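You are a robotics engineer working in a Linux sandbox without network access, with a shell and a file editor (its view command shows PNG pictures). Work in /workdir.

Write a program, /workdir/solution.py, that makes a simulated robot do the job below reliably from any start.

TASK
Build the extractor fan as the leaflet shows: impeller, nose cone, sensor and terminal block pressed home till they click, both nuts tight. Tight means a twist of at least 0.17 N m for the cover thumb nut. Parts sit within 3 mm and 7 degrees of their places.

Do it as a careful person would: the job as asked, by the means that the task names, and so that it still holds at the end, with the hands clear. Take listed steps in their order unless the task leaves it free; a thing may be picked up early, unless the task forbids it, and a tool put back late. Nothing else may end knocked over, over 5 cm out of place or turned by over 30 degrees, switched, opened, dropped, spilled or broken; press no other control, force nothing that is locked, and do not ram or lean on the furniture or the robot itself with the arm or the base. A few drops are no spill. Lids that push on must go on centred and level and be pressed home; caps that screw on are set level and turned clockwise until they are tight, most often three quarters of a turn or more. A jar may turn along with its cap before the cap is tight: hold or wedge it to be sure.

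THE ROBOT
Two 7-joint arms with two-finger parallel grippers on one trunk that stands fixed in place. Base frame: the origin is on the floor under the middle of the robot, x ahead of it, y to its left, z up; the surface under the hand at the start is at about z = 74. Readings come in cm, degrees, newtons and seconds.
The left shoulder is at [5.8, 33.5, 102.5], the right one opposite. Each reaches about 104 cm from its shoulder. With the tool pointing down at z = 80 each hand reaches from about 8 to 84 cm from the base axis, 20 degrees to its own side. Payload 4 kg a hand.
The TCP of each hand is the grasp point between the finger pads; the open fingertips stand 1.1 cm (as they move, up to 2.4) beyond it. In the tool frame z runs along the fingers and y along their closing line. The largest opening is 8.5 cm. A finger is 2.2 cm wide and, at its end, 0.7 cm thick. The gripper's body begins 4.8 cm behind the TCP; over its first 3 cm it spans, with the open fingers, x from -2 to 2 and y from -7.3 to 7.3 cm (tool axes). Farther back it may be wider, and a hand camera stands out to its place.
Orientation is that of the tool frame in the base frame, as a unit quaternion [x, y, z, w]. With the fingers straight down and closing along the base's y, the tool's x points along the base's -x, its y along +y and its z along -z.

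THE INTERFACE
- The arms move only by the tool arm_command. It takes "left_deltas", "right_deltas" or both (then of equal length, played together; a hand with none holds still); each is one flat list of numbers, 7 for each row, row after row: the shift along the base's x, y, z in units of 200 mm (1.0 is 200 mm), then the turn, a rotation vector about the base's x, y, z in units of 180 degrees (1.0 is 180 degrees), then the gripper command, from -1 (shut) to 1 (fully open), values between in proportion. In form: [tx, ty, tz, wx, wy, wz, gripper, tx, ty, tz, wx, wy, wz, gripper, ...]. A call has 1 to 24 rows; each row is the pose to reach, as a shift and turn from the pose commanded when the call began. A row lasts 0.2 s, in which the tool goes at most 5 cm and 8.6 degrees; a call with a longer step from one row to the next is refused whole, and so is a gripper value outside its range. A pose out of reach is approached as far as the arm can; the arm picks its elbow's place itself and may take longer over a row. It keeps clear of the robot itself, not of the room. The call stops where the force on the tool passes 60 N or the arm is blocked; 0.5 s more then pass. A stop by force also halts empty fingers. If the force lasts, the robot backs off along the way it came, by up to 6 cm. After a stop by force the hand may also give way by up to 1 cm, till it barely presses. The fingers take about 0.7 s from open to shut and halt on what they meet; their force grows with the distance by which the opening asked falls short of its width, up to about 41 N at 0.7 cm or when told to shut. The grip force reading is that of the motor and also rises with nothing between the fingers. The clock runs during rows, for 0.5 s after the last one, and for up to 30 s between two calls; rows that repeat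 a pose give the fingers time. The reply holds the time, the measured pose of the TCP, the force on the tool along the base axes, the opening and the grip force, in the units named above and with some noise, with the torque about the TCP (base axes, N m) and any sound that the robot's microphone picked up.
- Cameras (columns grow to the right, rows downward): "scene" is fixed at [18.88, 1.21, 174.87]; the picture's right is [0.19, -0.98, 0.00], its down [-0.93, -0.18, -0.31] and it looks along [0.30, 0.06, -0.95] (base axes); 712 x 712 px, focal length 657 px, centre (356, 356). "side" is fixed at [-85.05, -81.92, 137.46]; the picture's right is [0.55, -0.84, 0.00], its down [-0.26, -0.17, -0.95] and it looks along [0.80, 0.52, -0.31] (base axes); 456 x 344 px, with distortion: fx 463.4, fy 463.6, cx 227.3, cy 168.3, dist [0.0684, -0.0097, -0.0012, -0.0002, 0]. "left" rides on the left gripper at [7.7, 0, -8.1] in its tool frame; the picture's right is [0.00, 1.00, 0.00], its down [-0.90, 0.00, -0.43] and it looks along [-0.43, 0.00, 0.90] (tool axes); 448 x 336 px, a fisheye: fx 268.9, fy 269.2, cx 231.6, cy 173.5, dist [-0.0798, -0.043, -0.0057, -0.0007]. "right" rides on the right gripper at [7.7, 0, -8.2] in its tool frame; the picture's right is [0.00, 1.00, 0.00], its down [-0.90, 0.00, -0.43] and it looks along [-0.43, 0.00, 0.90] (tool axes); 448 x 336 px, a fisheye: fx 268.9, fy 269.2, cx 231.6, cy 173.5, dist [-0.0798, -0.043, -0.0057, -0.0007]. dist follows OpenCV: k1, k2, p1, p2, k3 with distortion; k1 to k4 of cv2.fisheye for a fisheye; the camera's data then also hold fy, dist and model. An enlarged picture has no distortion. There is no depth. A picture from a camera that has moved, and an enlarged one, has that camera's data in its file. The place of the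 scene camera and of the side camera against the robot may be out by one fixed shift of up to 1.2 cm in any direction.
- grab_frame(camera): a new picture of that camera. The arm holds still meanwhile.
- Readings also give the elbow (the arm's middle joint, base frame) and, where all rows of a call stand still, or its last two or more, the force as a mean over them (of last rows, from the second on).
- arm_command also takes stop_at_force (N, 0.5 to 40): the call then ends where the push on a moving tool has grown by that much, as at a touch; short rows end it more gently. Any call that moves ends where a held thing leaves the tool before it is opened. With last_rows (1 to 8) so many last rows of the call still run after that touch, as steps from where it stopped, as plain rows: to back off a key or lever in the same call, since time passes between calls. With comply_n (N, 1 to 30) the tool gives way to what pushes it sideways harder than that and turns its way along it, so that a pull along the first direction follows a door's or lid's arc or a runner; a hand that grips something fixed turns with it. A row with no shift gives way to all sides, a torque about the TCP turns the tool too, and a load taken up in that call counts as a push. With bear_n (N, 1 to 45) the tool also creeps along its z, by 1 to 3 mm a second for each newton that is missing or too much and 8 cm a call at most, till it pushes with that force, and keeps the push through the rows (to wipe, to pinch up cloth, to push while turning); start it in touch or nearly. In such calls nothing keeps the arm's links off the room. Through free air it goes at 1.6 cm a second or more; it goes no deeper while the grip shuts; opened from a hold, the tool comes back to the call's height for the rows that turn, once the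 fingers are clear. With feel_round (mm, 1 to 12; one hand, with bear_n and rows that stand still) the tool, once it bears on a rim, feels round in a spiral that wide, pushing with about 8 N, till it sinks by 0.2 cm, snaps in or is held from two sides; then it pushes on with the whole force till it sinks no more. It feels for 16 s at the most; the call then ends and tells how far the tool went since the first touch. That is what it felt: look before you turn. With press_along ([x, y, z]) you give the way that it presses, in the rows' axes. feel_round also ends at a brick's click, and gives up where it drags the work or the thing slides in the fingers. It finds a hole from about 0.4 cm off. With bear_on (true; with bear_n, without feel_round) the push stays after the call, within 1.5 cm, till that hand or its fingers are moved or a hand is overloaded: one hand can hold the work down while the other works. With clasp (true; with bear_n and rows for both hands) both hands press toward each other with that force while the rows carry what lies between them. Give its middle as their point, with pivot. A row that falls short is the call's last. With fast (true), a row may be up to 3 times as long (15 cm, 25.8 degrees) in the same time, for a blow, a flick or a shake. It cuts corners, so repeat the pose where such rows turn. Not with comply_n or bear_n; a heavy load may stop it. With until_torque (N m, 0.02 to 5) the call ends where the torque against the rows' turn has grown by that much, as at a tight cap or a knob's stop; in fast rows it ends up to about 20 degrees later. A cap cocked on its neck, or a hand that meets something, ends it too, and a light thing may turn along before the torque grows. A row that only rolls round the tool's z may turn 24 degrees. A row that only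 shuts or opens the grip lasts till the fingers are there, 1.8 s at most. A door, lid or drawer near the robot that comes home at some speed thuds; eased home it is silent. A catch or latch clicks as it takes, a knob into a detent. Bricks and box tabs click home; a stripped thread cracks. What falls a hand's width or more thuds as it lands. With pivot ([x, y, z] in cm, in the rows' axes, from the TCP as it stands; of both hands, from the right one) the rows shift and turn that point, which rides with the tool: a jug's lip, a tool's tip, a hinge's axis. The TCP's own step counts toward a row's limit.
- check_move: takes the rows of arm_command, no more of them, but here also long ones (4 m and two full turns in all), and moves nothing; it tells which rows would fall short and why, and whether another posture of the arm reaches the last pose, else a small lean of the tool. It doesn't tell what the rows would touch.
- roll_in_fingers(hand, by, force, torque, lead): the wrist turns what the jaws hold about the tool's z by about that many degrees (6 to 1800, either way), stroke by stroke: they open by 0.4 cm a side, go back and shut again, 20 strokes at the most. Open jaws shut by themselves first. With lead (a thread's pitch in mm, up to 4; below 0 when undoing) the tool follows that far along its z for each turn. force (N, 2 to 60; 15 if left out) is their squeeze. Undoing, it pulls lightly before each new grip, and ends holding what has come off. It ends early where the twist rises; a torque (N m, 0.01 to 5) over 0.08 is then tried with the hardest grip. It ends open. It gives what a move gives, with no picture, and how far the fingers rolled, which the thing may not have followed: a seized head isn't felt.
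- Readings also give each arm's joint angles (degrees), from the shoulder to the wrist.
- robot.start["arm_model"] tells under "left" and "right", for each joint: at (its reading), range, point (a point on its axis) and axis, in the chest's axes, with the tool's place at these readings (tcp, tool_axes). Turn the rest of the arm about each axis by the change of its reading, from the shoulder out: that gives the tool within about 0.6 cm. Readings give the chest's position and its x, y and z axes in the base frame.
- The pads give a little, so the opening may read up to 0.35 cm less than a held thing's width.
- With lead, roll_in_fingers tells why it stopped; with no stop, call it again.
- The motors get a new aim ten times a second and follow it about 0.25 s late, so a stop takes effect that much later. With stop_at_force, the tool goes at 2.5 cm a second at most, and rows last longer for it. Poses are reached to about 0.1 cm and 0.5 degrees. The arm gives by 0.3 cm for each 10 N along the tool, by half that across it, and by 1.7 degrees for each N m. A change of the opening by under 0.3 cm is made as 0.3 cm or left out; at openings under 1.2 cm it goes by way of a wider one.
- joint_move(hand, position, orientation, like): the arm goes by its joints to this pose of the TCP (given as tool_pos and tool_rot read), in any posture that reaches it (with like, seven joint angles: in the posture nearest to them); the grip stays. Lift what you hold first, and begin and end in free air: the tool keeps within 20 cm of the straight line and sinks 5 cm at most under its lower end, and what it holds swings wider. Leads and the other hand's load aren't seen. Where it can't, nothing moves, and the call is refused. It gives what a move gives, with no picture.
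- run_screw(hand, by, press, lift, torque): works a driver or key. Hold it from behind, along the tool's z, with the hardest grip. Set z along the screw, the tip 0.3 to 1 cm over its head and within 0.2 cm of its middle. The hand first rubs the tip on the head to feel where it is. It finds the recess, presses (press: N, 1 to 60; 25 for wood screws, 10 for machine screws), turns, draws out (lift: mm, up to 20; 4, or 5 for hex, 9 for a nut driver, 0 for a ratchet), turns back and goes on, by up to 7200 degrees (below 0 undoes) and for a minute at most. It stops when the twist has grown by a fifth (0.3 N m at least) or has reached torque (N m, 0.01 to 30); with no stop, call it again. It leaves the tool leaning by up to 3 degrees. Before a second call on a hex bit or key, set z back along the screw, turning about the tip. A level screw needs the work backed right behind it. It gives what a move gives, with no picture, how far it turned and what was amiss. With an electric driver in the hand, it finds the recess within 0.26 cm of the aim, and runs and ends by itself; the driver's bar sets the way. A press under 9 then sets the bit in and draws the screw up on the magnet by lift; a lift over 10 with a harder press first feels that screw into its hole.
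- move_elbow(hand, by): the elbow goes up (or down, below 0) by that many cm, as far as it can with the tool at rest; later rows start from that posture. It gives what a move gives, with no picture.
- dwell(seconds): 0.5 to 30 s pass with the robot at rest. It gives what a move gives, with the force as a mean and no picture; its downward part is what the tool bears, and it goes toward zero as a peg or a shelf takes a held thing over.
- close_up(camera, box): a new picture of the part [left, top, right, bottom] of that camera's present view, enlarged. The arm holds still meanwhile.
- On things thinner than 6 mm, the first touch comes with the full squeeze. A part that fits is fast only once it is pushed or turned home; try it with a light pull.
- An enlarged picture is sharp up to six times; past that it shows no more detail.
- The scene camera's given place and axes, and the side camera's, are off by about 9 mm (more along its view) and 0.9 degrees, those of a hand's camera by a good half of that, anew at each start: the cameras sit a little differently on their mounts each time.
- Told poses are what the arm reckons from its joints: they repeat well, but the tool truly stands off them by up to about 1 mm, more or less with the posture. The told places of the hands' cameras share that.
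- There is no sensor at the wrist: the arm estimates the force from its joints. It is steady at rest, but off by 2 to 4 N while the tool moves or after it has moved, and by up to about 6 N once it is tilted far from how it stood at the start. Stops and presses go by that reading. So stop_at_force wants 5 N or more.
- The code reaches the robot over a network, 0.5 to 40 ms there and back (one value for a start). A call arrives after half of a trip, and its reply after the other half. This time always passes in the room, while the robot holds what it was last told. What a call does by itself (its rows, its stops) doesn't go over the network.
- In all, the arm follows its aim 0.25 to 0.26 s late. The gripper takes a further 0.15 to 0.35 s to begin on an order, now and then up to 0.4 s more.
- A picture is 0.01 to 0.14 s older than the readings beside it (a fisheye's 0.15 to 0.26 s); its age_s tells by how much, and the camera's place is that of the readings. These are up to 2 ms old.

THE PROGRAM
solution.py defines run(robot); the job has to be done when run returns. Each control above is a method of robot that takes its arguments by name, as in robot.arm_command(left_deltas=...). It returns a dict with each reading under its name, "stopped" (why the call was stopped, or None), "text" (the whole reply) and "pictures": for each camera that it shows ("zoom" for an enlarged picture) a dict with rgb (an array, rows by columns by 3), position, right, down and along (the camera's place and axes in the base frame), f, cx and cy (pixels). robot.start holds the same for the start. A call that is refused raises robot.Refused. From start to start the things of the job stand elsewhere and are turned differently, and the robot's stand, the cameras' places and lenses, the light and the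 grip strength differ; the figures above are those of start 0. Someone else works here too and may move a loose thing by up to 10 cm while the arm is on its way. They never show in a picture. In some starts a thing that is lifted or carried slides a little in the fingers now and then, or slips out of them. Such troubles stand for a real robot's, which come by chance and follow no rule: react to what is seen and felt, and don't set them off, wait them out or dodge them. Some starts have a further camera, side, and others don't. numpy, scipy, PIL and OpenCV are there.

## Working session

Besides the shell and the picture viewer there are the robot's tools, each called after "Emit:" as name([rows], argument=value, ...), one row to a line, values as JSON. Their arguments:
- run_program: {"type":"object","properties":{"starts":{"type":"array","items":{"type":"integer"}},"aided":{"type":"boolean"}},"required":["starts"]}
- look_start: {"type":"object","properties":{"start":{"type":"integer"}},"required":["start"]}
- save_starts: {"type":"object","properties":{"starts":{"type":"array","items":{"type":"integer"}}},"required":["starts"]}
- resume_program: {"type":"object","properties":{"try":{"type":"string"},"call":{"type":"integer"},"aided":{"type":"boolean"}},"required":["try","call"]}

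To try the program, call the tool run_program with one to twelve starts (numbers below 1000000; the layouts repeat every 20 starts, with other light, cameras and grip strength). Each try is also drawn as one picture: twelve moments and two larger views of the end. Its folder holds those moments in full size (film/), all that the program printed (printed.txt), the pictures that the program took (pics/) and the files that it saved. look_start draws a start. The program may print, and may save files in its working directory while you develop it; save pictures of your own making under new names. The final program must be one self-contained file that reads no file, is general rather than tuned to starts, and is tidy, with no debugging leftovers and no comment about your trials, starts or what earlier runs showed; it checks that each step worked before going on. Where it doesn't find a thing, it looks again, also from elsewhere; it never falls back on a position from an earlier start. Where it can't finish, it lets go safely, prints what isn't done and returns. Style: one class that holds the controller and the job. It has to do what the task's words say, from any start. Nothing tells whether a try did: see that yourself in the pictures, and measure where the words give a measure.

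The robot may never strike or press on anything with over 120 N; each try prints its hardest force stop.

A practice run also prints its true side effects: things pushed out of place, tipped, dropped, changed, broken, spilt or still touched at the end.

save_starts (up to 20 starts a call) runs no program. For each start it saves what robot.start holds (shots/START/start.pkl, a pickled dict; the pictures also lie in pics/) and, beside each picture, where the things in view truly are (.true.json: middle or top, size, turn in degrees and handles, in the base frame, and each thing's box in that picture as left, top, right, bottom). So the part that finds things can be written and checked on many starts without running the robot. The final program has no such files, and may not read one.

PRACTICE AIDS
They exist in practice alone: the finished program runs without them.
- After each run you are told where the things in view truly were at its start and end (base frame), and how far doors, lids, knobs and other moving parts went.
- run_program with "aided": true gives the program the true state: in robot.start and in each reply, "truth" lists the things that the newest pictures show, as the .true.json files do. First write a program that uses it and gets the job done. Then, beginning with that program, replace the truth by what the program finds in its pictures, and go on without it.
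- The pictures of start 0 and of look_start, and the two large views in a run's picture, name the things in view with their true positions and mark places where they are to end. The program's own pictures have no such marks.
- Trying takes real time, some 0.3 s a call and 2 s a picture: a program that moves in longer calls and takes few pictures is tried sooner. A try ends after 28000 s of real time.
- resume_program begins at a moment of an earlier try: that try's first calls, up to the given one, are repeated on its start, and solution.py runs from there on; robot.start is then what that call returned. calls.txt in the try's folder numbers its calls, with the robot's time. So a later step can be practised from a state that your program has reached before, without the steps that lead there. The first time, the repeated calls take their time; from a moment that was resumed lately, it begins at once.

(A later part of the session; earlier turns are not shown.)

```bash
cd /workdir && wc -l dev/core.py && sed -n 1,420p dev/core.py
```

```text
1437 dev/core.py
"""Builds the extractor fan of the leaflet, guided by the two hand cameras.

Lengths are in cm and angles in degrees. Poses are 4x4 matrices in the base frame.
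"""
from contextlib import suppress
from itertools import accumulate, product
from operator import itemgetter
from types import SimpleNamespace as Record

import cv2
import numpy as np
from scipy.spatial.transform import Rotation

first, second = itemgetter(0), itemgetter(1)


# ---------------------------------------------------------------- poses

def frame(position=(0, 0, 0), turn=(0, 0, 0)):
    pose = np.eye(4)
    pose[:3, :3] = cv2.Rodrigues(np.radians(np.array(turn, float)))[0]
    pose[:3, 3] = position
    return pose


def shift(x=0., y=0., z=0.):
    return frame((x, y, z))


def turn(x=0., y=0., z=0.):
    return frame(turn=(x, y, z))


def inv(pose):
    return np.linalg.inv(pose)


def carry(pose, points):
    return np.asarray(points, float) @ pose[:3, :3].T + pose[:3, 3]


def turn_between(a, b):
    """Rotation vector, in base axes, that takes the axes of a to those of b."""
    return Rotation.from_matrix(b[:3, :3] @ a[:3, :3].T).as_rotvec(degrees=True)


def azimuth(vector):
    return np.degrees(np.arctan2(vector[1], vector[0]))


def wrap(angle, period=360.):
    return (angle + period / 2) % period - period / 2


def pointing_down(position, heading=0., lean=0.):
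    """Tool pose with its camera toward `heading`; a positive lean raises the camera."""
    return shift(*position) @ turn(z=heading) @ turn(x=180) @ turn(y=lean)


def level(pose, z):
    """The pose set upright at a height."""
    return shift(*pose[:2, 3], z) @ turn(z=azimuth(pose[:, 0]))


def swing(a, b):
    """Rotation vector of the shortest turn from one direction to another."""
    axis = np.cross(a, b)
    return axis / max(norm(axis), 1e-9) * np.degrees(np.arctan2(norm(axis), np.dot(a, b)))


def norm(vectors):
    return np.linalg.norm(vectors, axis=-1)


def alike(a, b, reach):
    return norm((a - b)[:3, 3]) < reach and norm(turn_between(a, b)) < 20


def path(stations, step=3., angle=8.2):
    """Poses at most a step and an angle apart, on straight, eased legs from station to station."""
    poses = []
    for start, goal in zip(stations, stations[1:]):
        span, rotation = (goal - start)[:3, 3], turn_between(start, goal)
        count = int(1.3 * max(norm(span) / step, norm(rotation) / angle) + .999)
        for t in np.linspace(0, 1, count + 1)[1:]:
            t -= .3 * np.sin(2 * np.pi * t) / (2 * np.pi)
            poses.append(turn(*rotation * t) @ start)
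            poses[-1][:3, 3] = start[:3, 3] + span * t
    return poses or stations[-1:]


# ---------------------------------------------------------------- shapes
# An edge is a row of samples: point, tangent, and the way to its brighter side (or zero).
# A solid is an upright disc or box, hollow where it has an inner size.

def circle(radius, z, x=0., y=0., bright=0):
    count = int(np.clip(radius * 25, 14, 72))
    angles = (np.arange(count) + .5) * 2 * np.pi / count
    out = np.c_[np.cos(angles), np.sin(angles), np.zeros(count)]
    return np.hstack([(x, y, z) + radius * out, np.cross((0, 0, 1), out), bright * out])


def segment(start, end, bright=(0, 0, 0)):
    start, span = np.array(start, float), np.subtract(end, start)
    count = int(np.clip(norm(span) * 4, 3, 24))
    points = start + np.linspace(.1, .9, count)[:, None] * span
    return np.hstack([points, np.tile(np.r_[span / norm(span), bright], (count, 1))])


def rectangle(a, b, z, x=0., y=0., bright=0):
    corners = [(x + a, y - b, z), (x + a, y + b, z), (x - a, y + b, z), (x - a, y - b, z)]
    outward = np.array([(1, 0, 0), (0, 1, 0), (-1, 0, 0), (0, -1, 0)])
    return np.vstack([segment(corners[i], corners[(i + 1) % 4], bright * outward[i])
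                      for i in range(4)])


def cuboid(a, b, z0, z1, x=0., y=0., bright=0):
    uprights = [segment((x + i, y + j, z0), (x + i, y + j, z1)) for i in (-a, a) for j in (-b, b)]
    return np.vstack([rectangle(a, b, z, x, y, bright) for z in (z0, z1)] + uprights)


def placed(edges, pose):
    return np.hstack([carry(pose, edges[:, :3]), edges[:, 3:6] @ pose[:3, :3].T, edges[:, 6:] @ pose[:3, :3].T])


def disc(radius, z0, z1, x=0., y=0., inner=None):
    return Record(round=True, middle=np.array([x, y]), z0=z0, z1=z1, outer=radius, inner=inner)


def box(half, z0, z1, x=0., y=0., inner=None):
    return Record(round=False, middle=np.array([x, y]), z0=z0, z1=z1, outer=np.array(half),
                  inner=inner and np.array(inner))


def shape(edges, solids, flanks=(), period=0, hue=None, grain=.1, bulk=()):
    """`flanks` (x, y, z0, z1, radius) are round walls, whose outline depends on the viewer.

    The shape repeats every `period` degrees about z (0: round) and is sought at `grain` cm a pixel.
    `bulk` is further room that it takes up without hiding its own edges.
    """
    edges = np.vstack(edges)
    top = max(solid.z1 for solid in solids)
    return Record(edges=edges, solids=solids, flanks=flanks, period=period, hue=hue, grain=grain,
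                  bulk=solids + list(bulk), height=top, radius=norm(edges[:, :3] - (0, 0, top / 2)).max())


POSTS = ((6.4, -6.4), (-6.4, 6.4))

PLATE = shape(
    [circle(4.885, 4.13, bright=-1), circle(4.59, 4.13, bright=1),
     circle(2.254, 1.29, bright=-1), circle(1.936, 1.29, bright=1),
     circle(1.23, 1.5, -6.3, -4.5, -1), circle(.94, 1.5, -6.3, -4.5, 1),
     rectangle(7.81, 7.81, 1.39, bright=1), rectangle(8.105, 8.105, 1.39, bright=-1),
     rectangle(8.445, 8.445, .5, bright=-1), rectangle(.54, 2.84, 1.5, 6.4, 1.2, -1),
     cuboid(.94, 1.336, .5, 1.485, -6.4, .5, 1), cuboid(1.843, .94, .5, 1.48, 0, -6.35, 1)]
    + [segment(*carry(turn(z=k), [(r0, .372 * s, .535), (r1, .372 * s, .535), (0, -s, 0)]))
       for k in (0, 90, 180, 270) for s in (-1, 1) for r0, r1 in ((.5, 1.9), (2.4, 4.5))]
    + [circle(.5, 6.82, x, y) for x, y in POSTS],
    [box((8.1, 8.1), .5, 1.39, inner=(7.81, 7.81)),
     disc(4.885, .5, 4.13, inner=4.59), disc(2.254, .5, 1.29, inner=1.936),
     disc(1.23, .5, 1.5, -6.3, -4.5, inner=.94), box((.54, 2.84), .5, 1.5, 6.4, 1.2),
     box((.94, 1.336), .5, 1.485, -6.4, .5), box((1.843, .94), .5, 1.48, 0, -6.35)]
    + [disc(r, .5, z, x, y) for x, y in POSTS for r, z in ((.5, 6.82), (.3, 8.3))],
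    [(x, y, z0, z1, r) for x, y in POSTS for z0, z1, r in ((1.5, 6.82, .5), (6.82, 8.2, .3))],
    period=360, grain=.2)

TRAY = shape([rectangle(11.45, 14.45, 1.2, bright=1)], [box((11.4, 14.4), 0, 1.2, inner=(11.1, 14.1))],
             period=180, grain=.3, bulk=[box((11.5, 14.5), 0, 1.25, inner=(11.1, 14.1))])

HOLDER = shape([cuboid(.88, 2, 0, .95)], [box((.88, 2), 0, .95)])

BACKDROP = shape([cuboid(10, 20, 0, 32, x=10)], [box((10, 20), 0, 32, x=10)])

MOTOR = shape(
    [circle(1.9, z) for z in (.14, .79, 1.68, 2.24)]
    + [circle(1.75, 2.39), circle(.5, 2.56), circle(.22, 3.8)],
    [disc(1.9, 0, 2.24), disc(1.75, 0, 2.39), disc(.5, 0, 2.56), disc(.3, 0, 3.8)],
    [(0, 0, .1, 2.24, 1.9), (0, 0, 2.56, 3.7, .3)])

BLADE = np.array([(1.6, -.81, .2), (4.19, -.81, .2), (4.19, .865, 1.04), (1.6, .865, 1.04)])
IMPELLER = shape(
    [circle(1.39, 2.01), circle(.5, 2.63), circle(.5, 2.03)]
    + [segment(*carry(turn(z=k * 360 / 7), BLADE[i:i + 2])) for k in range(7) for i in range(3)],
    [disc(1.39, 0, 2.01), disc(.5, 0, 2.65)],
    [(0, 0, 1.2, 2.01, 1.39), (0, 0, 2.03, 2.63, .5)],
    period=360 / 7, hue=215, bulk=[disc(4.3, .1, 1.1)])

CONE = shape([circle(1.1, .05), circle(1.1, .67), circle(1.08, 1.05)],
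             [disc(1.1, 0, .98), disc(.5, 0, 1.5)], [(0, 0, 0, .98, 1.1)])

CHIPS = np.vstack([rectangle(.475, .465, .3, -2.075, -1.265, -1), rectangle(.4, .815, .3, -2.35, 1.115)])
BOARD = shape([cuboid(.19, 2.5, 0, 4.2)] + [placed(CHIPS, turn(z=k) @ turn(y=90)) for k in (0, 180)],
              [box((.19, 2.5), 0, 4.2)], period=180, hue=130)

CAPACITOR = shape([circle(.895, .07), circle(.895, 3.7), circle(.76, 3.8)],
                  [disc(.895, 0, 3.7), disc(.76, 0, 3.8)], [(0, 0, 0, 3.7, .895)], hue=48)

SENSOR = shape([cuboid(.58, .98, .02, 3.38)], [box((.58, .98), .02, 3.38)], period=180, hue=0)

TERMINAL = shape([cuboid(.58, 1.48, .02, 2.98)], [box((.58, 1.48), .02, 2.98)], period=180, hue=24)

COVER = shape(
    [cuboid(8.5, 8.5, 0, 6.7), circle(1.7, 8.11), circle(1.51, 8.3)]
    + [circle(.42, 6.7, x, y, 1) for x, y in POSTS]
    + [circle(2.005 + .749 * k + .338 * i, 6.82, bright=2 * i - 1) for k in range(6) for i in (0, 1)],
    [box((8.5, 8.5), 0, 6.7), disc(1.7, 6.7, 8.11), disc(1.51, 6.7, 8.3)],
    [(0, 0, 6.9, 8.11, 1.7)], period=180, grain=.15)

NUT = shape([circle(1.2, 2.15), circle(.33, 2.12, bright=1), circle(1.2, .78), circle(.69, 0)],
            [disc(1.2, .78, 2.15, inner=.4), disc(.69, 0, .78)],
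            [(0, 0, .88, 2.05, 1.26), (0, 0, 0, .78, .69)], bulk=[disc(1.25, .78, 2.15)])

SHAPES = {'plate': PLATE, 'parts tray': TRAY, 'cover tray': TRAY, 'motor': MOTOR,
          'impeller': IMPELLER, 'nose cone': CONE, 'timer board': BOARD, 'capacitor': CAPACITOR,
          'sensor': SENSOR, 'terminal block': TERMINAL, 'cover': COVER,
          'first nut': NUT, 'second nut': NUT, 'holder': HOLDER,
          'behind parts tray': BACKDROP, 'behind cover tray': BACKDROP}


def step(tray, seat, depth, grips, thread=0., clicks=False, flat=False, marked=False):
    """A part comes from a tray, where it may lie `flat`, and goes `depth` into its `seat` on the plate.

    Its `grips` are (heading, width, height of the fingertips). A nut has that much `thread` to run down.
    A `marked` part shows which way up it belongs only by the look of its top face.
    """
    return Record(tray=tray, seat=seat, depth=depth, grips=grips, thread=thread, clicks=clicks, flat=flat,
                  marked=marked)


STEPS = {
    'motor': step('parts tray', shift(z=.535), .76, [(0, 3.8, 1.05)]),
    'impeller': step('parts tray', shift(z=3.1), 1.25, [(0, 2.78, 1.25)], clicks=True),
    'nose cone': step('parts tray', shift(z=5.12), .65, [(0, 2.2, .2)], clicks=True),
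    'timer board': step('parts tray', shift(6.4, 1.2, .5), 1, [(0, 5, 2.6)]),
    'capacitor': step('parts tray', shift(-6.3, -4.5, .5), 1, [(0, 1.8, 2)], marked=True),
    'sensor': step('parts tray', shift(-6.4, .5, .5), 1, [(0, 2, 2.1)], clicks=True, flat=True, marked=True),
    'terminal block': step('parts tray', shift(0, -6.35, .5) @ turn(z=90), 1, [(0, 3, 1.8)],
                           clicks=True, flat=True, marked=True),
    'cover': step('cover tray', shift(z=.5), 1.5, [(0, 3.4, 6.95), (90, 3.4, 6.95)]),
    'first nut': step('cover tray', shift(*POSTS[0], 7.29), 1, [(0, 2.5, 1.1)], thread=.58),
    'second nut': step('cover tray', shift(*POSTS[1], 7.29), 1, [(0, 2.5, 1.1)], thread=.58),
}


def middle(name, pose):
    return carry(pose, (0, 0, SHAPES[name].height / 2))


def hull(name, pose):
    """Points that span a thing at a pose."""
    return np.vstack([pose[:3, 3], carry(pose, SHAPES[name].edges[:, :3])])


def turned(name, pose, rotation):
    """The pose after a turn about the thing's middle, by a rotation vector in base axes."""
    centre = middle(name, pose)
    return frame(centre, rotation) @ shift(*-centre) @ pose


def grounded(name, pose, floor=0.):
    return shift(z=floor - hull(name, pose)[:, 2].min()) @ pose


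def settled(name, pose, floor):
    """The pose in which a part comes to rest when it is let go on a floor."""
    up = pose[2, :3]
    rolls = SHAPES[name].period < 180 and abs(up[2]) < .7
    up = up * ((1, 1, 0) if rolls else np.abs(up) == np.abs(up).max())
    return grounded(name, turned(name, pose, swing(pose[:3, :3] @ up, (0, 0, 1))), floor)


def rests(name):
    """The ways in which a part can lie on a level floor, the one in which it comes first."""
    upright, lying, inverted, on_edge = (grounded(name, t) for t in (turn(), turn(y=90), turn(x=180), turn(x=90)))
    if STEPS[name].flat:
        return [lying, upright, on_edge]
    return {'cover': [upright], 'impeller': [upright], 'timer board': [upright, lying]}.get(
        name, [upright, lying, inverted])


def twins(name):
    """The turns about its axis that leave a part as it was."""
    return [turn(z=angle) for angle in range(0, 360, 180 if SHAPES[name].period == 180 else 15)]


def fingertip(opening):
    """How far the fingertips stand beyond the TCP."""
    return .95 * np.sqrt(5.715 ** 2 - (opening / 2 - .49) ** 2) - 2.99


def gripper(opening):
    """The solids of a hand, in its tool frame."""
    tip, y = fingertip(opening), opening / 2
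    fingers = [box(half, z0, z1, y=side * (y + offset)) for side in (-1, 1)
               for half, z0, z1, offset in (((1.1, .33), tip - 3.75, tip, .33),
                                            ((1.1, .3), tip - 4.3, tip - .65, .95),
                                            ((1.8, 1.55), -5.5, tip - 4.2, 1.55))]
    return fingers + [box((2, 6.3 + .14 * opening), -10, -4.9), box((4.6, 4.6), -32, -9.5),
                      box((1.2, 2), -12.2, -8.4, x=-4.2), box((3, 1.4), -11.7, -8.3, x=7),
                      box((4, 4.6), -16.3, -14, x=4)]


def wire(solids):
    """Points along the edges of boxes, close together on the slim ones."""
    points = []
    for solid in solids:
        low = np.r_[solid.middle - solid.outer, solid.z0]
        high = np.r_[solid.middle + solid.outer, solid.z1]
        step = .3 if solid.outer[1] < .5 else .9
        grid = np.stack(np.meshgrid(*[np.linspace(a, b, int((b - a) / step) + 2)
                                      for a, b in zip(low, high)]), -1).reshape(-1, 3)
        points.append(grid[(np.isclose(grid, low) | np.isclose(grid, high)).sum(1) >= 2])
    return np.vstack(points)


def distance(points, solids):
    """The least distance from any of the points to any of the solids, below zero inside."""
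    least = np.inf
    for solid in solids:
        offset = np.abs(points[:, :2] - solid.middle)

        def beyond(size):
            if solid.round:
                return norm(offset) - size
            return norm(np.maximum(offset - size, 0)) + np.minimum((offset - size).max(1), 0)

        across = beyond(solid.outer)
        if solid.inner is not None:
            across = np.maximum(across, -beyond(solid.inner))
        gaps = np.c_[across, np.maximum(solid.z0 - points[:, 2], points[:, 2] - solid.z1)]
        least = min(least, (norm(np.maximum(gaps, 0)) + np.minimum(gaps.max(1), 0)).min())
    return least


def hidden(points, eye, solids, slack=.03):
    """Which of the points the solids hide from the eye."""
    rays = np.where(np.abs(eye - points) < 1e-9, 1e-9, eye - points)
    result = np.zeros(len(points), bool)
    for solid in solids:
        start, ray = points[:, :2] - solid.middle, rays[:, :2]

        def crossing(size):
            if solid.round:
                a, b = (ray * ray).sum(1), (start * ray).sum(1)
                root = np.sqrt(np.maximum(b * b - a * ((start * start).sum(1) - size ** 2), 0))
                return (-b - root) / a, (-b + root) / a
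            sides = np.stack([(-size - start) / ray, (size - start) / ray])
            return sides.min(0).max(1), sides.max(0).min(1)

        levels = (np.array([[solid.z0 + slack], [solid.z1 - slack]]) - points[:, 2]) / rays[:, 2]
        enter, leave = crossing(solid.outer - slack)
        near = np.maximum(np.maximum(levels.min(0), enter), 0)
        far = np.minimum(np.minimum(levels.max(0), leave), 1)
        hit = near < far
        if solid.inner is not None:
            enter, leave = crossing(solid.inner + slack)
            hit &= (near < enter) | (far > leave)
        result |= hit
    return result


def outline(model, eye):
    """The edge samples of a shape that an eye, given in the shape's frame, can see."""
    edges = [model.edges]
    for x, y, z0, z1, radius in model.flanks:
        toward = eye[:2] - (x, y)
        if norm(toward) > radius:
            for angle in np.radians(azimuth(toward)) + np.arccos(radius / norm(toward)) * np.array([-1, 1]):
                spot = (x + radius * np.cos(angle), y + radius * np.sin(angle))
                edges.append(segment((*spot, z0), (*spot, z1)))
    edges = np.vstack(edges)
    return edges[~hidden(edges[:, :3], eye, model.solids)]


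# ---------------------------------------------------------------- the robot and the job

SIDE = {'left': 1, 'right': -1}
MOUNT = shift(7.7, 0, -8.15) @ turn(y=-25.47) @ turn(z=90)
STIFFNESS = np.array([25, 25, 15])      # N a cm by which the commanded pose lies beyond a touch
TRAY_FLOOR = .4
HEADROOM = 5.5          # height over the table that clears any small part
THREAD_PITCH = .1
TIGHT = .3              # N m, well over the 0.17 asked for

# Joint angles: parked with the elbow up and out, and the lowest and highest that are easy and that are usable.
HOME = np.array([-78.4, 16.3, -78.5, 98.6, 16.3, 78.5, -2.9])
EASY = np.array([(-110, -80, -120, 65, -90, 35, -60), (110, 80, 120, 130, 90, 88, 60)])
USABLE = np.array([(-173, -108, -173, 15, -173, 8, -173), (173, 108, 173, 144, 173, 115, 173)])
ELBOW_ROOM = 55         # a wall may stand beside the table: no joint goes farther to the side

# How far a pose may be off along and about x, y and z.
FREE = (2, 2, 2, 5, 5, 10)
RESTING = (1, 1, .01, .1, .1, 10)
TUMBLED = (2, 2, 2, 20, 20, 20)


class Mishap(Exception):
    """An attempt went wrong; another may succeed."""


class FanBuilder:
    def __init__(self, robot):
        self.robot = robot
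        self.readings = dict(robot.start)
        self.chest = shift(*robot.start['chest position'])
        self.arm = {hand: Record(**{key: np.array(value) for key, value in robot.start['arm_model'][hand].items()})
                    for hand in SIDE}
        self.home = {hand: self.kinematics(hand, HOME)[0] for hand in SIDE}
        self.lens = {hand: robot.start['pictures'][hand] for hand in SIDE}
        self.bias = {hand: np.eye(4) for hand in SIDE}
        self.mount = {hand: MOUNT for hand in SIDE}
        self.white = {hand: np.ones(3) for hand in SIDE}
        self.asked = {hand: 8.5 for hand in SIDE}
        self.held = {hand: None for hand in SIDE}
        self.worker = {}        # tray: the hand on its side
        self.where = {}         # thing: its pose, as far as it is known
        self.seated = {}        # part: its pose on the plate
        self.clicked = set()
        self.finished = []
        self.tried = []         # tool poses of the grasps made so far
```

```bash
cd /workdir && sed -n 420,900p dev/core.py
```

```text
        self.tried = []         # tool poses of the grasps made so far
        self.barred = []        # tool poses on the way to which the arm was blocked
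        self.last_seen = None
        self.heard = []
        self.table = 74.
        self.table_for = {}     # hand: the table's height as its camera sees it
        self.busy = set(SIDE)
        self.still = False
        self.aim = {hand: self.pose(hand) for hand in SIDE}

    # ------------------------------------------------------------ moving

    def call(self, control, **arguments):
        """Uses a control, takes its readings and notices a load that is gone."""
        try:
            reply = getattr(self.robot, control)(**arguments)
        except self.robot.Refused as refusal:
            raise Mishap(str(refusal)) from refusal
        self.readings.update(reply)
        self.still = control in ('dwell', 'close_up')
        self.heard.append(str(reply.get('heard')))
        for hand, load in self.held.items():
            if load and self.read(hand, 'opening') < load.width - .7:
                self.held[hand], self.aim[hand] = None, self.pose(hand)
                self.last_seen = middle(load.name, self.aim[hand] @ load.pose)
                raise Mishap(f'the {load.name} left the fingers')
        return reply

    def read(self, hand, name):
        return np.array(self.readings[f'{hand}_{name}'], float)

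    def pose(self, hand):
        """The tool's pose from the readings, less the offset that they have against the camera's."""
        pose = shift(*self.read(hand, 'tool_pos') + self.bias[hand][:3, 3])
        told = Rotation.from_quat(self.read(hand, 'tool_rot')).as_matrix()
        pose[:3, :3] = self.bias[hand][:3, :3] @ told
        return pose

    def bearing(self, hand, point):
        """The direction from an arm's shoulder to a point."""
        return azimuth(point - carry(self.chest, self.arm[hand].point[1]))

    def kinematics(self, hand, joints):
        """The tool's pose at some joint angles, and the axes and places of the joints."""
        arm, links = self.arm[hand], np.tile(np.eye(4), (7, 1, 1))
        links[:, :3, :3] = Rotation.from_rotvec(arm.axis * np.radians(joints - arm.at)[:, None]).as_matrix()
        links[:, :3, 3] = arm.point - np.einsum('nij,nj->ni', links[:, :3, :3], arm.point)
        links = self.chest @ np.array(list(accumulate(links, np.matmul)))
        tool = shift(*arm.tcp)
        tool[:3, :3] = arm.tool_axes.T
        axes, points = (np.einsum('nij,nj->ni', links[:, :3, :3], vectors) for vectors in (arm.axis, arm.point))
        return links[-1] @ tool, axes, points + links[:, :3, 3]

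    def rehearse(self, hand, joints, poses, room=ELBOW_ROOM):
        """The strain after an arm follows poses with the least motion: 0 if easy, 1 if it meets a limit."""
        for pose in poses + 2 * poses[-1:]:
            tool, axes, points = self.kinematics(hand, joints)
            strain = ((joints - EASY) / (USABLE - EASY)).max()
            if strain >= 1 or np.abs(points[:, 1]).max() > room:
                return 1
            slopes = np.hstack([np.cross(axes, tool[:3, 3] - points) / 100, axes]).T
            error = np.r_[np.degrees((pose - tool)[:3, 3] / 100), turn_between(tool, pose)]
            joints = joints + slopes.T @ np.linalg.solve(slopes @ slopes.T + 1e-5 * np.eye(6), error)
        return np.clip(strain, 0, 1)

    def strain(self, hand, pose):
        if any(alike(pose, barred, 5) for barred in self.barred):
            return 1
        return self.rehearse(hand, HOME, path([self.home[hand], pose], 10, 25), ELBOW_ROOM - 3)

    def follow(self, hand, poses, **options):
        """Plays poses as rows and keeps track of the commanded pose; returns the last reply."""
        calls = -(-len(poses) // 24)
        start = self.aim[hand]
        for batch in np.array_split(poses, calls):
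            rows = [np.r_[(pose[:3, 3] - start[:3, 3]) / 20, turn_between(start, pose) / 180,
                          self.asked[hand] / 4.25 - 1] for pose in batch]
            reply = self.call('arm_command', **{hand + '_deltas': np.ravel(rows).tolist()}, **options)
            way, start = batch[-1][:3, 3] - start[:3, 3], batch[-1]
            if reply['stopped']:
                break
        reached = self.pose(hand)
        offset, twist = reached[:3, 3] - start[:3, 3], turn_between(start, reached)
        along = way * (way @ offset) / max(way @ way, 1e-9)
        if reply['stopped']:
            on_line = norm(offset - along) < .2 and norm(twist) < 1
            self.aim[hand] = shift(*along) @ start if on_line else reached
        elif norm(self.read(hand, 'ft_force')) > 9:
            self.aim[hand] = start
        else:
            trust = 1 if norm(offset) > .35 else .25
            self.aim[hand] = frame(start[:3, 3] + trust * offset, trust * twist) @ frame(-start[:3, 3]) @ start
        return reply

    def move(self, hand, goal, step=3., **options):
        return self.follow(hand, path([self.aim[hand], goal], step), **options)

    def grip(self, hand, opening):
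        self.asked[hand] = float(np.clip(opening, 0, 8.5))
        self.follow(hand, [self.aim[hand]])
        return float(self.read(hand, 'opening'))

    def clearance(self, points, ignore=()):
        """The least distance from points to the things that are known, up to 3 cm."""
        least = 3.
        for name, pose in self.where.items():
            if name not in ignore:
                model = SHAPES[name]
                local = carry(inv(pose), points)
                local = local[norm(local - (0, 0, model.height / 2)) < model.radius + 3]
                if len(local):
                    least = min(least, distance(local, model.bulk))
        return least

    def route(self, hand, goal):
        """The lowest way to a pose that the arm can follow with its hand and load clear; None if there is none."""
        points = np.vstack([wire(gripper(w)) for w in (self.read(hand, 'opening'), self.asked[hand])])
        if self.held[hand]:
            points = np.vstack([points, hull(self.held[hand].name, self.held[hand].pose)])
        start = self.aim[hand]
        for height in np.arange(min(start[2, 3], goal[2, 3]), self.table + 40, 1.5):
            leave, arrive = (shift(z=max(height - pose[2, 3], 0)) @ pose for pose in (start, goal))
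            midway = (leave + arrive)[:3, 3] / 2
            for stations in ([leave, arrive], [leave, pointing_down(midway, self.bearing(hand, midway)), arrive]):
                swept = (carry(pose, points) for pose in [leave, arrive] + path(stations, 1.5))
                if all(p[:, 2].min() > self.table + HEADROOM and self.clearance(p) > 1.2 for p in swept):
                    poses = path([start] + stations + [goal], 2 if self.held[hand] else 3)
                    if self.rehearse(hand, self.read(hand, 'joint angles'), poses) < 1:
                        return poses
        return None

    def travel(self, hand, goal, opening=None):
        """Goes to a pose, with the other arm out of the way."""
        for other in self.busy - {hand}:
            self.park(other)
        if opening is not None:
            self.asked[hand] = float(np.clip(opening, 0, 8.5))
        poses = self.route(hand, goal)
        if not poses:
            self.unwind(hand)
            poses = self.route(hand, goal)
        self.busy = {hand}
        stopped = self.follow(hand, poses)['stopped'] if poses else 'no way'
        if stopped:
            self.barred += [goal] * ('blocked' in stopped)
            raise Mishap(f'the way of the {hand} hand is barred')
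        reached = self.pose(hand)
        if norm((reached - goal)[:3, 3]) > 1 or norm(turn_between(reached, goal)) > 4:
            raise Mishap(f'the {hand} hand did not get where it was sent')

    def unwind(self, hand):
        """Rises and takes the parked posture joint by joint."""
        self.move(hand, shift(z=max(self.table + 26 - self.aim[hand][2, 3], 0)) @ self.aim[hand])
        self.call('joint_move', hand=hand, position=self.home[hand][:3, 3].tolist(), like=HOME.tolist(),
                  orientation=Rotation.from_matrix(self.home[hand][:3, :3]).as_quat().tolist())
        self.aim[hand] = self.pose(hand)

    def park(self, hand):
        self.asked[hand] = 8.5
        poses = self.route(hand, self.home[hand])
        if poses:
            self.follow(hand, poses)
        if np.abs(self.read(hand, 'joint angles') - HOME).max() > 30:
            self.unwind(hand)
        self.busy.discard(hand)

    def back_off(self, hand, opening, height=3.):
        """Lets go and rises."""
        self.held[hand] = None
        self.grip(hand, opening)
        self.move(hand, shift(z=height) @ self.aim[hand], 1.5)

    # ------------------------------------------------------------ seeing

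    def picture(self, hand, point, size):
        """An enlarged picture, about `size` cm wide, of the place round a point."""
        if not self.still:
            self.call('dwell', seconds=.5)
        self.table = self.table_for.get(hand, self.table)
        lens = self.lens[hand]
        local = carry(inv(self.pose(hand) @ self.mount[hand]), point)
        square = local[:2] + size / 2 * np.array([[-1, -1], [1, -1], [1, 1], [-1, 1]])
        matrix = np.array([[lens['f'], 0, lens['cx']], [0, lens['fy'], lens['cy']], [0, 0, 1]])
        u, v = cv2.fisheye.distortPoints(square[None] / local[2], matrix, np.array(lens['dist']))[0].T
        rows, columns = lens['rgb'].shape[:2]
        left, top = np.clip([max(u[0], u[3]), max(v[0], v[1])], 0, [columns - 40, rows - 40])
        right, bottom = np.clip([min(u[1], u[2]), min(v[2], v[3])], [left + 40, top + 40], [columns, rows])
        reply = self.call('close_up', camera=hand, box=[int(left), int(top), int(right), int(bottom)])
        shot = reply['pictures']['zoom']
        camera = shift(*shot['position'])
        camera[:3, :3] = Rotation.from_matrix(np.c_[shot['right'], shot['down'], shot['along']]).as_matrix()
        tool = camera @ inv(MOUNT)
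        self.bias[hand] = np.eye(4)
        told = self.pose(hand)
        self.bias[hand] = frame(tool[:3, 3] - told[:3, 3], turn_between(told, tool))
        image = cv2.GaussianBlur(10 * np.sqrt(shot['rgb'].astype(np.float32) + 4), (0, 0), .8)
        return Record(hand=hand, tool=tool, rgb=shot['rgb'], image=image, f=shot['f'],
                      centre=np.array([shot['cx'], shot['cy']]) - .5, opening=self.read(hand, 'opening'),
                      noise=float(np.median(norm(np.diff(image, axis=1)))) / np.sqrt(3))

    def camera(self, view):
        return view.tool @ self.mount[view.hand]

    def project(self, view, points):
        local = carry(inv(self.camera(view)), points)
        return local[:, :2] / np.maximum(local[:, 2:], 1e-3) * view.f + view.centre, local[:, 2]

    def sample(self, image, pixels):
        pixels = pixels.astype(np.float32)
        return cv2.remap(image, pixels[..., 0], pixels[..., 1], cv2.INTER_LINEAR,
                         borderMode=cv2.BORDER_REPLICATE)

    def screened(self, eye, points, name):
        """Which points another known thing hides from an eye."""
        return np.any([hidden(carry(inv(pose), points), carry(inv(pose), eye), SHAPES[other].bulk, .06)
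                       for other, pose in self.where.items() if other != name] + [np.zeros(len(points))], axis=0)

    def in_sight(self, view, points, name):
        """Which points lie in the picture, behind neither the hand, its load nor another known thing."""
        eye = self.camera(view)[:3, 3]
        pixels, depth = self.project(view, points)
        seen = (depth > 1) & (pixels > 5).all(1) & (pixels < np.array(view.image.shape[1::-1]) - 6).all(1)
        screens = [(view.tool, gripper(view.opening)[:7], .05)]
        load = self.held[view.hand]
        if load and load.name != name:
            screens.append((view.tool @ load.pose, SHAPES[load.name].bulk, -.1))
        for pose, solids, slack in screens:
            seen &= ~hidden(carry(inv(pose), points), carry(inv(pose), eye), solids, slack)
        return seen & ~self.screened(eye, points, name)

    def match(self, view, name, pose, window):
        """Pairs a thing's edge samples with the picture's edges up to `window` cm beside them."""
        edges = outline(SHAPES[name], carry(inv(pose), self.camera(view)[:3, 3]))
        edges = edges[self.in_sight(view, carry(pose, edges[:, :3]), name)]
        pixels, depth = self.project(view, carry(pose, edges[:, :3]))
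        along, bright = (self.project(view, carry(pose, edges[:, :3] + .01 * edges[:, i:i + 3]))[0] - pixels
                         for i in (3, 6))
        if len(edges) == 0:
            return Record(view=view, points=np.zeros((0, 3)), planes=np.zeros((0, 3)),
                          weights=np.zeros(0), offsets=np.zeros(0), sought=0, pixel=1.)
        along /= norm(along)[:, None] + 1e-9
        across = along[:, ::-1] * (-1, 1)
        pixel = np.median(depth) / view.f
        reach = max(3, int(window / pixel) + 2)
        steps = np.arange(-reach - 1, reach + 2)
        line = pixels[:, None] + steps[:, None] * across[:, None]
        profile = sum(self.sample(view.image, line + k * along[:, None]) for k in range(-2, 3)) / 5
        slope = (profile[:, 2:] - profile[:, :-2]) / 2
        strength = norm(slope) / np.sqrt(3)
        strength[slope.sum(2) * (bright * across).sum(1)[:, None] < 0] = 0
        before, here, after = strength[:, :-2], strength[:, 1:-1], strength[:, 2:]
        steps = steps[2:-2]
        peaks = (here >= before) & (here > after) & (here > max(.6, 1.5 * view.noise))
        merit = peaks * np.sqrt(here) * np.exp(-(steps / reach) ** 2)
        found = np.nonzero(merit.max(1) > 0)[0]
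        best = merit.argmax(1)[found]
        before, here, after = before[found, best], here[found, best], after[found, best]
        offsets = steps[best] + .5 * (before - after) / np.minimum(before - 2 * here + after, -1e-6)
        across = across[found]
        spots = (pixels[found] + offsets[:, None] * across - view.centre) / view.f
        planes = np.c_[across, -(across * spots).sum(1)]
        return Record(view=view, points=edges[found, :3], planes=planes / norm(planes)[:, None],
                      weights=np.minimum(here / 4, 1), offsets=offsets * pixel,
                      sought=len(edges), pixel=pixel)

    def adjust(self, matches, pose, guess, spread, window, axes, calibrate=False):
        """Least squares of the matches for a pose near `guess`, and for the camera's mount if asked."""
        hand = matches[0].view.hand
        stiffness = 1 / np.r_[spread, (1, 1, 1, 2, 2, 2) if calibrate else [1e-6] * 6] ** 2
        for _ in range(6):
            astray = inv(MOUNT) @ self.mount[hand]
            prior = np.r_[axes.T @ (pose[:3, 3] - guess[:3, 3]), axes.T @ turn_between(guess, pose),
                          calibrate * astray[:3, 3], calibrate * turn_between(np.eye(4), astray)]
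            normal, gradient = np.diag(stiffness), stiffness * prior
            for match in matches:
                camera = self.camera(match.view)
                points = carry(pose, match.points)
                local, planes = carry(inv(camera), points), match.planes @ camera[:3, :3].T
                errors = (local * match.planes).sum(1)
                slopes = np.hstack([planes @ axes, np.radians(np.cross(points - pose[:3, 3], planes) @ axes),
                                    -match.planes, np.radians(np.cross(match.planes, local))])
                scale = max(window / 4, match.pixel / 2)
                weights = match.weights / (scale ** 2 + errors ** 2) * min(1, 30 / max(len(errors), 1))
                normal += slopes.T @ (weights[:, None] * slopes)
                gradient += slopes.T @ (weights * errors)
            change = -np.linalg.solve(normal, gradient)
            position = pose[:3, 3] + axes @ change[:3]
            pose = turn(*axes @ change[3:6]) @ pose
            pose[:3, 3] = position
            if calibrate:
                self.mount[hand] = self.mount[hand] @ frame(change[6:9], change[9:])
        return pose

    def fit(self, views, name, guess, spread=RESTING, window=.3, axes=np.eye(3), calibrate=False):
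        """Refines a pose; also returns the share of the visible edges that the pictures bear out."""
        pose = guess
        for width in np.geomspace(window, .05, 5):
            matches = [self.match(view, name, pose, width) for view in views]
            pose = self.adjust(matches, pose, guess, spread, width, axes, calibrate)
        matches = [self.match(view, name, pose, .1) for view in views]
        close = sum((np.abs(m.offsets) < max(.04, m.pixel)).sum() for m in matches)
        return pose, close / max(sum(m.sought for m in matches), 20)

    def tint(self, hand, rgb, hue):
        """How well each pixel shows a hue, from 0 to 1."""
        hsv = cv2.cvtColor((rgb / self.white[hand]).astype(np.float32), cv2.COLOR_RGB2HSV)
        width = 12 if hue < 90 else 35
        return (np.clip(2 - np.abs(wrap(hsv[..., 0] - hue)) / width * 1.5, 0, 1)
                * np.clip((hsv[..., 1] - .25) / .25, 0, 1))

    def top_view(self, view, hue, corner, count, grain):
        """Edge directions and colour of a picture, laid out on a level grid from a corner."""
        camera = self.camera(view)
        lens = np.array([[view.f, 0, view.centre[0]], [0, view.f, view.centre[1]], [0, 0, 1]])
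        warp = lens @ camera[:3, :3].T @ np.c_[[grain, 0, 0], [0, grain, 0], corner - camera[:3, 3]]
        blur = max(.3, .4 * grain * view.f / (camera[2, 3] - corner[2]))

        def flatten(image):
            return cv2.warpPerspective(cv2.GaussianBlur(image, (0, 0), blur), warp, (count, count),
                                       flags=cv2.INTER_LINEAR | cv2.WARP_INVERSE_MAP)

        valid = cv2.erode(flatten(np.ones(view.image.shape[:2], np.float32)), np.ones((5, 5))) > .99
        image = flatten(view.image)
        dx, dy = (cv2.Sobel(image, cv2.CV_32F, i, 1 - i, scale=1 / 8) * valid[..., None] for i in (1, 0))
        xx, yy, xy = (cv2.GaussianBlur(p.mean(2), (0, 0), .8) for p in (dx * dx, dy * dy, dx * dy))
        power = xx + yy + 1 + 4 * (np.median((xx + yy)[valid]) if valid.any() else 0)
        colour = 0 * xx if hue is None else self.tint(view.hand, flatten(view.rgb.astype(np.float32)), hue)
        return np.dstack([(xx - yy) / power, 2 * xy / power, colour]).astype(np.float32)

    def template(self, model, pose, eye, origin, margin):
        """What top_view shows of a shape at a pose, `margin` pixels each way from an origin."""
        edges = outline(model, carry(inv(pose), eye))
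        rays = [carry(pose, points) - eye for points in (edges[:, :3], edges[:, :3] + .01 * edges[:, 3:6])]
        spots, ahead = (((eye + ray * (origin[2] - eye[2]) / ray[:, 2:]) - origin)[:, :2] for ray in rays)
        angles = 2 * np.arctan2(*(ahead - spots).T[::-1])
        cells = np.clip(np.round(spots / model.grain).astype(np.int32) + margin, 0, 2 * margin)
        result = np.zeros((2 * margin + 1, 2 * margin + 1, 3), np.float32)
        np.add.at(result, (cells[:, 1], cells[:, 0]), -np.c_[np.cos(angles), np.sin(angles), 0 * angles] / len(cells))
        if model.hue is not None:
            inside = cv2.fillConvexPoly(np.zeros(result.shape[:2], np.float32), cv2.convexHull(cells), 1)
            around = cv2.dilate(inside, np.ones((9, 9))) - cv2.dilate(inside, np.ones((3, 3)))
            result[..., 2] = inside / inside.sum() - around / max(around.sum(), 1)
        return result

    def scan(self, view, name, rest, centre, reach, count=1, fine=False, sweep=360):
        """The best (score, pose) pairs for a thing that lies in a rest pose within reach of a point."""
        model = SHAPES[name]
        eye, grain = self.camera(view)[:3, 3], model.grain
        core = middle(name, rest)
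        rest = shift(*-core) @ rest
        margin = int(1.4 * model.radius / grain) + 6
        tiles = int(np.ceil(reach / (45 * grain)))
        tile = 2 * int(reach / tiles / grain) + 1
        corner = np.r_[centre[:2] - (tiles * tile // 2 + margin) * grain, centre[2] + core[2]]
        features = self.top_view(view, model.hue, corner, tiles * tile + 2 * margin, grain)
        sweep = min(sweep, model.period) if rest[2, 2] > .9 else sweep
        yaws = np.arange(-sweep / 2, sweep / 2 or 1, np.degrees((2 if fine else 6) * grain / model.radius))
        scores = np.zeros((len(yaws), tiles * tile, tiles * tile), np.float32)
        for i in range(0, tiles * tile, tile):
            for j in range(0, tiles * tile, tile):
                patch = features[i:i + tile + 2 * margin, j:j + tile + 2 * margin]
                origin = corner + grain * np.array([j + margin + tile // 2, i + margin + tile // 2, 0])
                if fine or patch[margin:-margin, margin:-margin].any():
                    for k, yaw in enumerate(yaws):
                        template = self.template(model, shift(*origin) @ turn(z=yaw) @ rest, eye, origin, margin)
                        scores[k, i:i + tile, j:j + tile] = cv2.matchTemplate(patch, template, cv2.TM_CCORR)
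        best, found = scores.max(0), []
        for _ in range(count):
            _, score, _, (j, i) = cv2.minMaxLoc(best)
            spot = corner + grain * np.array([j + margin, i + margin, 0])
            if fine:
                found.append((score, shift(*spot) @ turn(z=yaws[scores[:, i, j].argmax()]) @ rest))
            else:
                found += self.scan(view, name, shift(*core) @ rest, np.r_[spot[:2], centre[2]], 8 * grain, fine=True)
            cv2.circle(best, (j, i), 15, -1, -1)
        return sorted(found, key=first, reverse=True)

    def marks(self, view, name, pose):
        """The share of a part's top face that is not of its body's colour; None if out of sight."""
        model = SHAPES[name]
        half = model.solids[0].outer * np.ones(2)
        grid = np.meshgrid(np.linspace(-.3, .3, 7) * half[0], np.linspace(-.8, .8, 60) * half[1], model.height)
        points = carry(pose, np.stack(grid, -1).reshape(-1, 3))
        toward = self.camera(view)[:3, 3] - points.mean(0)
        seen = self.in_sight(view, points, name)
        if pose[:3, 2] @ toward / norm(toward) < .25 or seen.mean() < .6:
            return None
        rgb = self.sample(cv2.GaussianBlur(view.rgb, (0, 0), 1.2), self.project(view, points[seen])[0][None])[0]
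        rgb = rgb / self.white[view.hand]
        redness = (rgb[:, 0] - rgb[:, 2]) / (rgb.sum(1) + 30)
        return float(np.mean(redness < max(.55 * np.percentile(redness, 85), .08)))

    def overview(self, hand, centre):
        """A wide picture of a place on the table from high above it, or as nearly so as the arm reaches."""
        tool = pointing_down((0, 0, 0), 0, 14)
        tool[:3, 3] = np.r_[centre[:2], self.table + 43] - carry(tool, MOUNT[:3, 3])
        while self.strain(hand, tool) > .9:
            tool[:2, 3] += .1 * ((42, 25 * SIDE[hand]) - tool[:2, 3])
        self.travel(hand, tool, 8.5)
        return self.picture(hand, np.r_[centre[:2], self.table], 44)

    def look(self, hand, name, centre, bearing):
        """A picture of a part from close by, as nearly from a bearing as room and reach allow."""
        radius, options = SHAPES[name].radius, []
        for aside, askew, rise in product((0, -30, 30), (0, -35, 35, -70, 70), (0, 4, 8)):
            eye = carry(shift(*centre) @ turn(z=bearing + aside), (11, 0, max(15.5, 2.2 * radius) + rise))
            tool = pointing_down((0, 0, 0), bearing + aside + askew)
            tool[:3, 3] = eye - carry(tool, MOUNT[:3, 3])
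            further = abs(aside) / 30 + abs(askew) / 100 + rise / 8 + self.screened(eye, centre[None], name)[0] * 3
            options.append((further + self.cost(hand, tool, 8.5), tool))
        cost, tool = min(options, key=first)
        if cost >= 10:
            raise Mishap(f'the {name} is out of reach')
        self.travel(hand, tool, 8.5)
        return self.picture(hand, centre, 2 * radius + 3.5)

    # ------------------------------------------------------------ finding

    def floor(self, point):
        """The height of what a loose part lies on at a point."""
        supports = [('parts tray', (11.1, 14.1), TRAY_FLOOR), ('cover tray', (11.1, 14.1), TRAY_FLOOR),
                    ('plate', (8.5, 8.5), 7.3 if 'cover' in self.seated else .5)]
        for name, half, height in supports:
            if name in self.where and (np.abs(carry(inv(self.where[name]), point)[:2]) < half).all():
                return self.table + height
        return self.table

    def landmark(self):
        """What shows where the plate is, and its pose on the plate."""
        return ('cover', self.seated['cover']) if 'cover' in self.seated else ('plate', np.eye(4))

    def note_plate(self, plate):
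        self.where['plate'] = plate
        self.where.update({name: plate @ place for name, place in self.seated.items()})

    def find_plate(self, hand):
        """Finds the plate from high above; returns the picture."""
        name, seat = self.landmark()
        known = self.where.get('plate', shift(50, 2, self.table))
        for offset in ((0, 0), (0, 18), (0, -18), (15, 0), (-15, 0)):
            centre = np.r_[known[:2, 3] + offset, self.table]
            view = self.overview(hand, centre)
            score, pose = self.scan(view, name, seat, centre, 20, 2)[0]
            if score > .45:
                pose = self.fit([view], name, pose, RESTING if hand in self.table_for else FREE, .6)[0] @ inv(seat)
                backwards = name == 'cover' and pose[:, 0] @ known[:, 0] < 0
                self.note_plate(pose @ turn(z=180 * backwards))
                return view
        raise Mishap('the back plate was not found')

    def calibrate(self, hand):
        """Finds the true mount of a hand's camera from views of the plate all round."""
        self.mount[hand] = MOUNT
        view = self.find_plate(hand)
        plate = self.where['plate']
        matches = [self.match(view, 'plate', plate, .1)]
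        for offset, heading, lean, sway in (((0, 0, 24), 0, 0, 0), ((-3, 0, 15), 0, 25, 0),
                                            ((0, 0, 13), 80, 0, 0), ((0, 5, 16), 0, 0, -15),
                                            ((0, 0, 13), 0, 0, 0), ((0, -5, 16), 0, 0, 15),
                                            ((0, 0, 13), -80, 0, 0)):
            tools = (pointing_down(plate[:3, 3] + offset, k * heading, k * lean) @ turn(x=k * sway)
                     for k in (1, .7, .4, 0))
            tool = next((tool for tool in tools if self.strain(hand, tool) < .9), None)
            if tool is None:
                continue
            self.travel(hand, tool)
            view = self.picture(hand, plate[:3, 3] + (0, 0, 2), 22)
            seen = self.scan(view, 'plate', np.eye(4), plate[:3, 3], 2.5, fine=True)[0][1]
            seen, share = self.fit([view], 'plate', seen, FREE, .6)
            if share > .35:
                matches.append(self.match(view, 'plate', seen, .1))
                plate = self.adjust(matches, plate, plate, (2, 2, 2, .2, .2, 10), .3, np.eye(3), True)
        views = [match.view for match in matches]
        plate, share = self.fit(views, 'plate', level(plate, plate[2, 3]), (2, 2, 2, .02, .02, 10), .2,
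                                calibrate=True)
        if share < .6 or len(views) < 5:
            raise Mishap(f'the views of the {hand} camera do not agree')
        self.note_plate(plate)
        self.table = self.table_for[hand] = plate[2, 3]
        pixels, _ = self.project(views[1], carry(plate, circle(4.74, 4.13)[:, :3]))
        white = np.median(self.sample(views[1].rgb, pixels[None])[0], axis=0)
```

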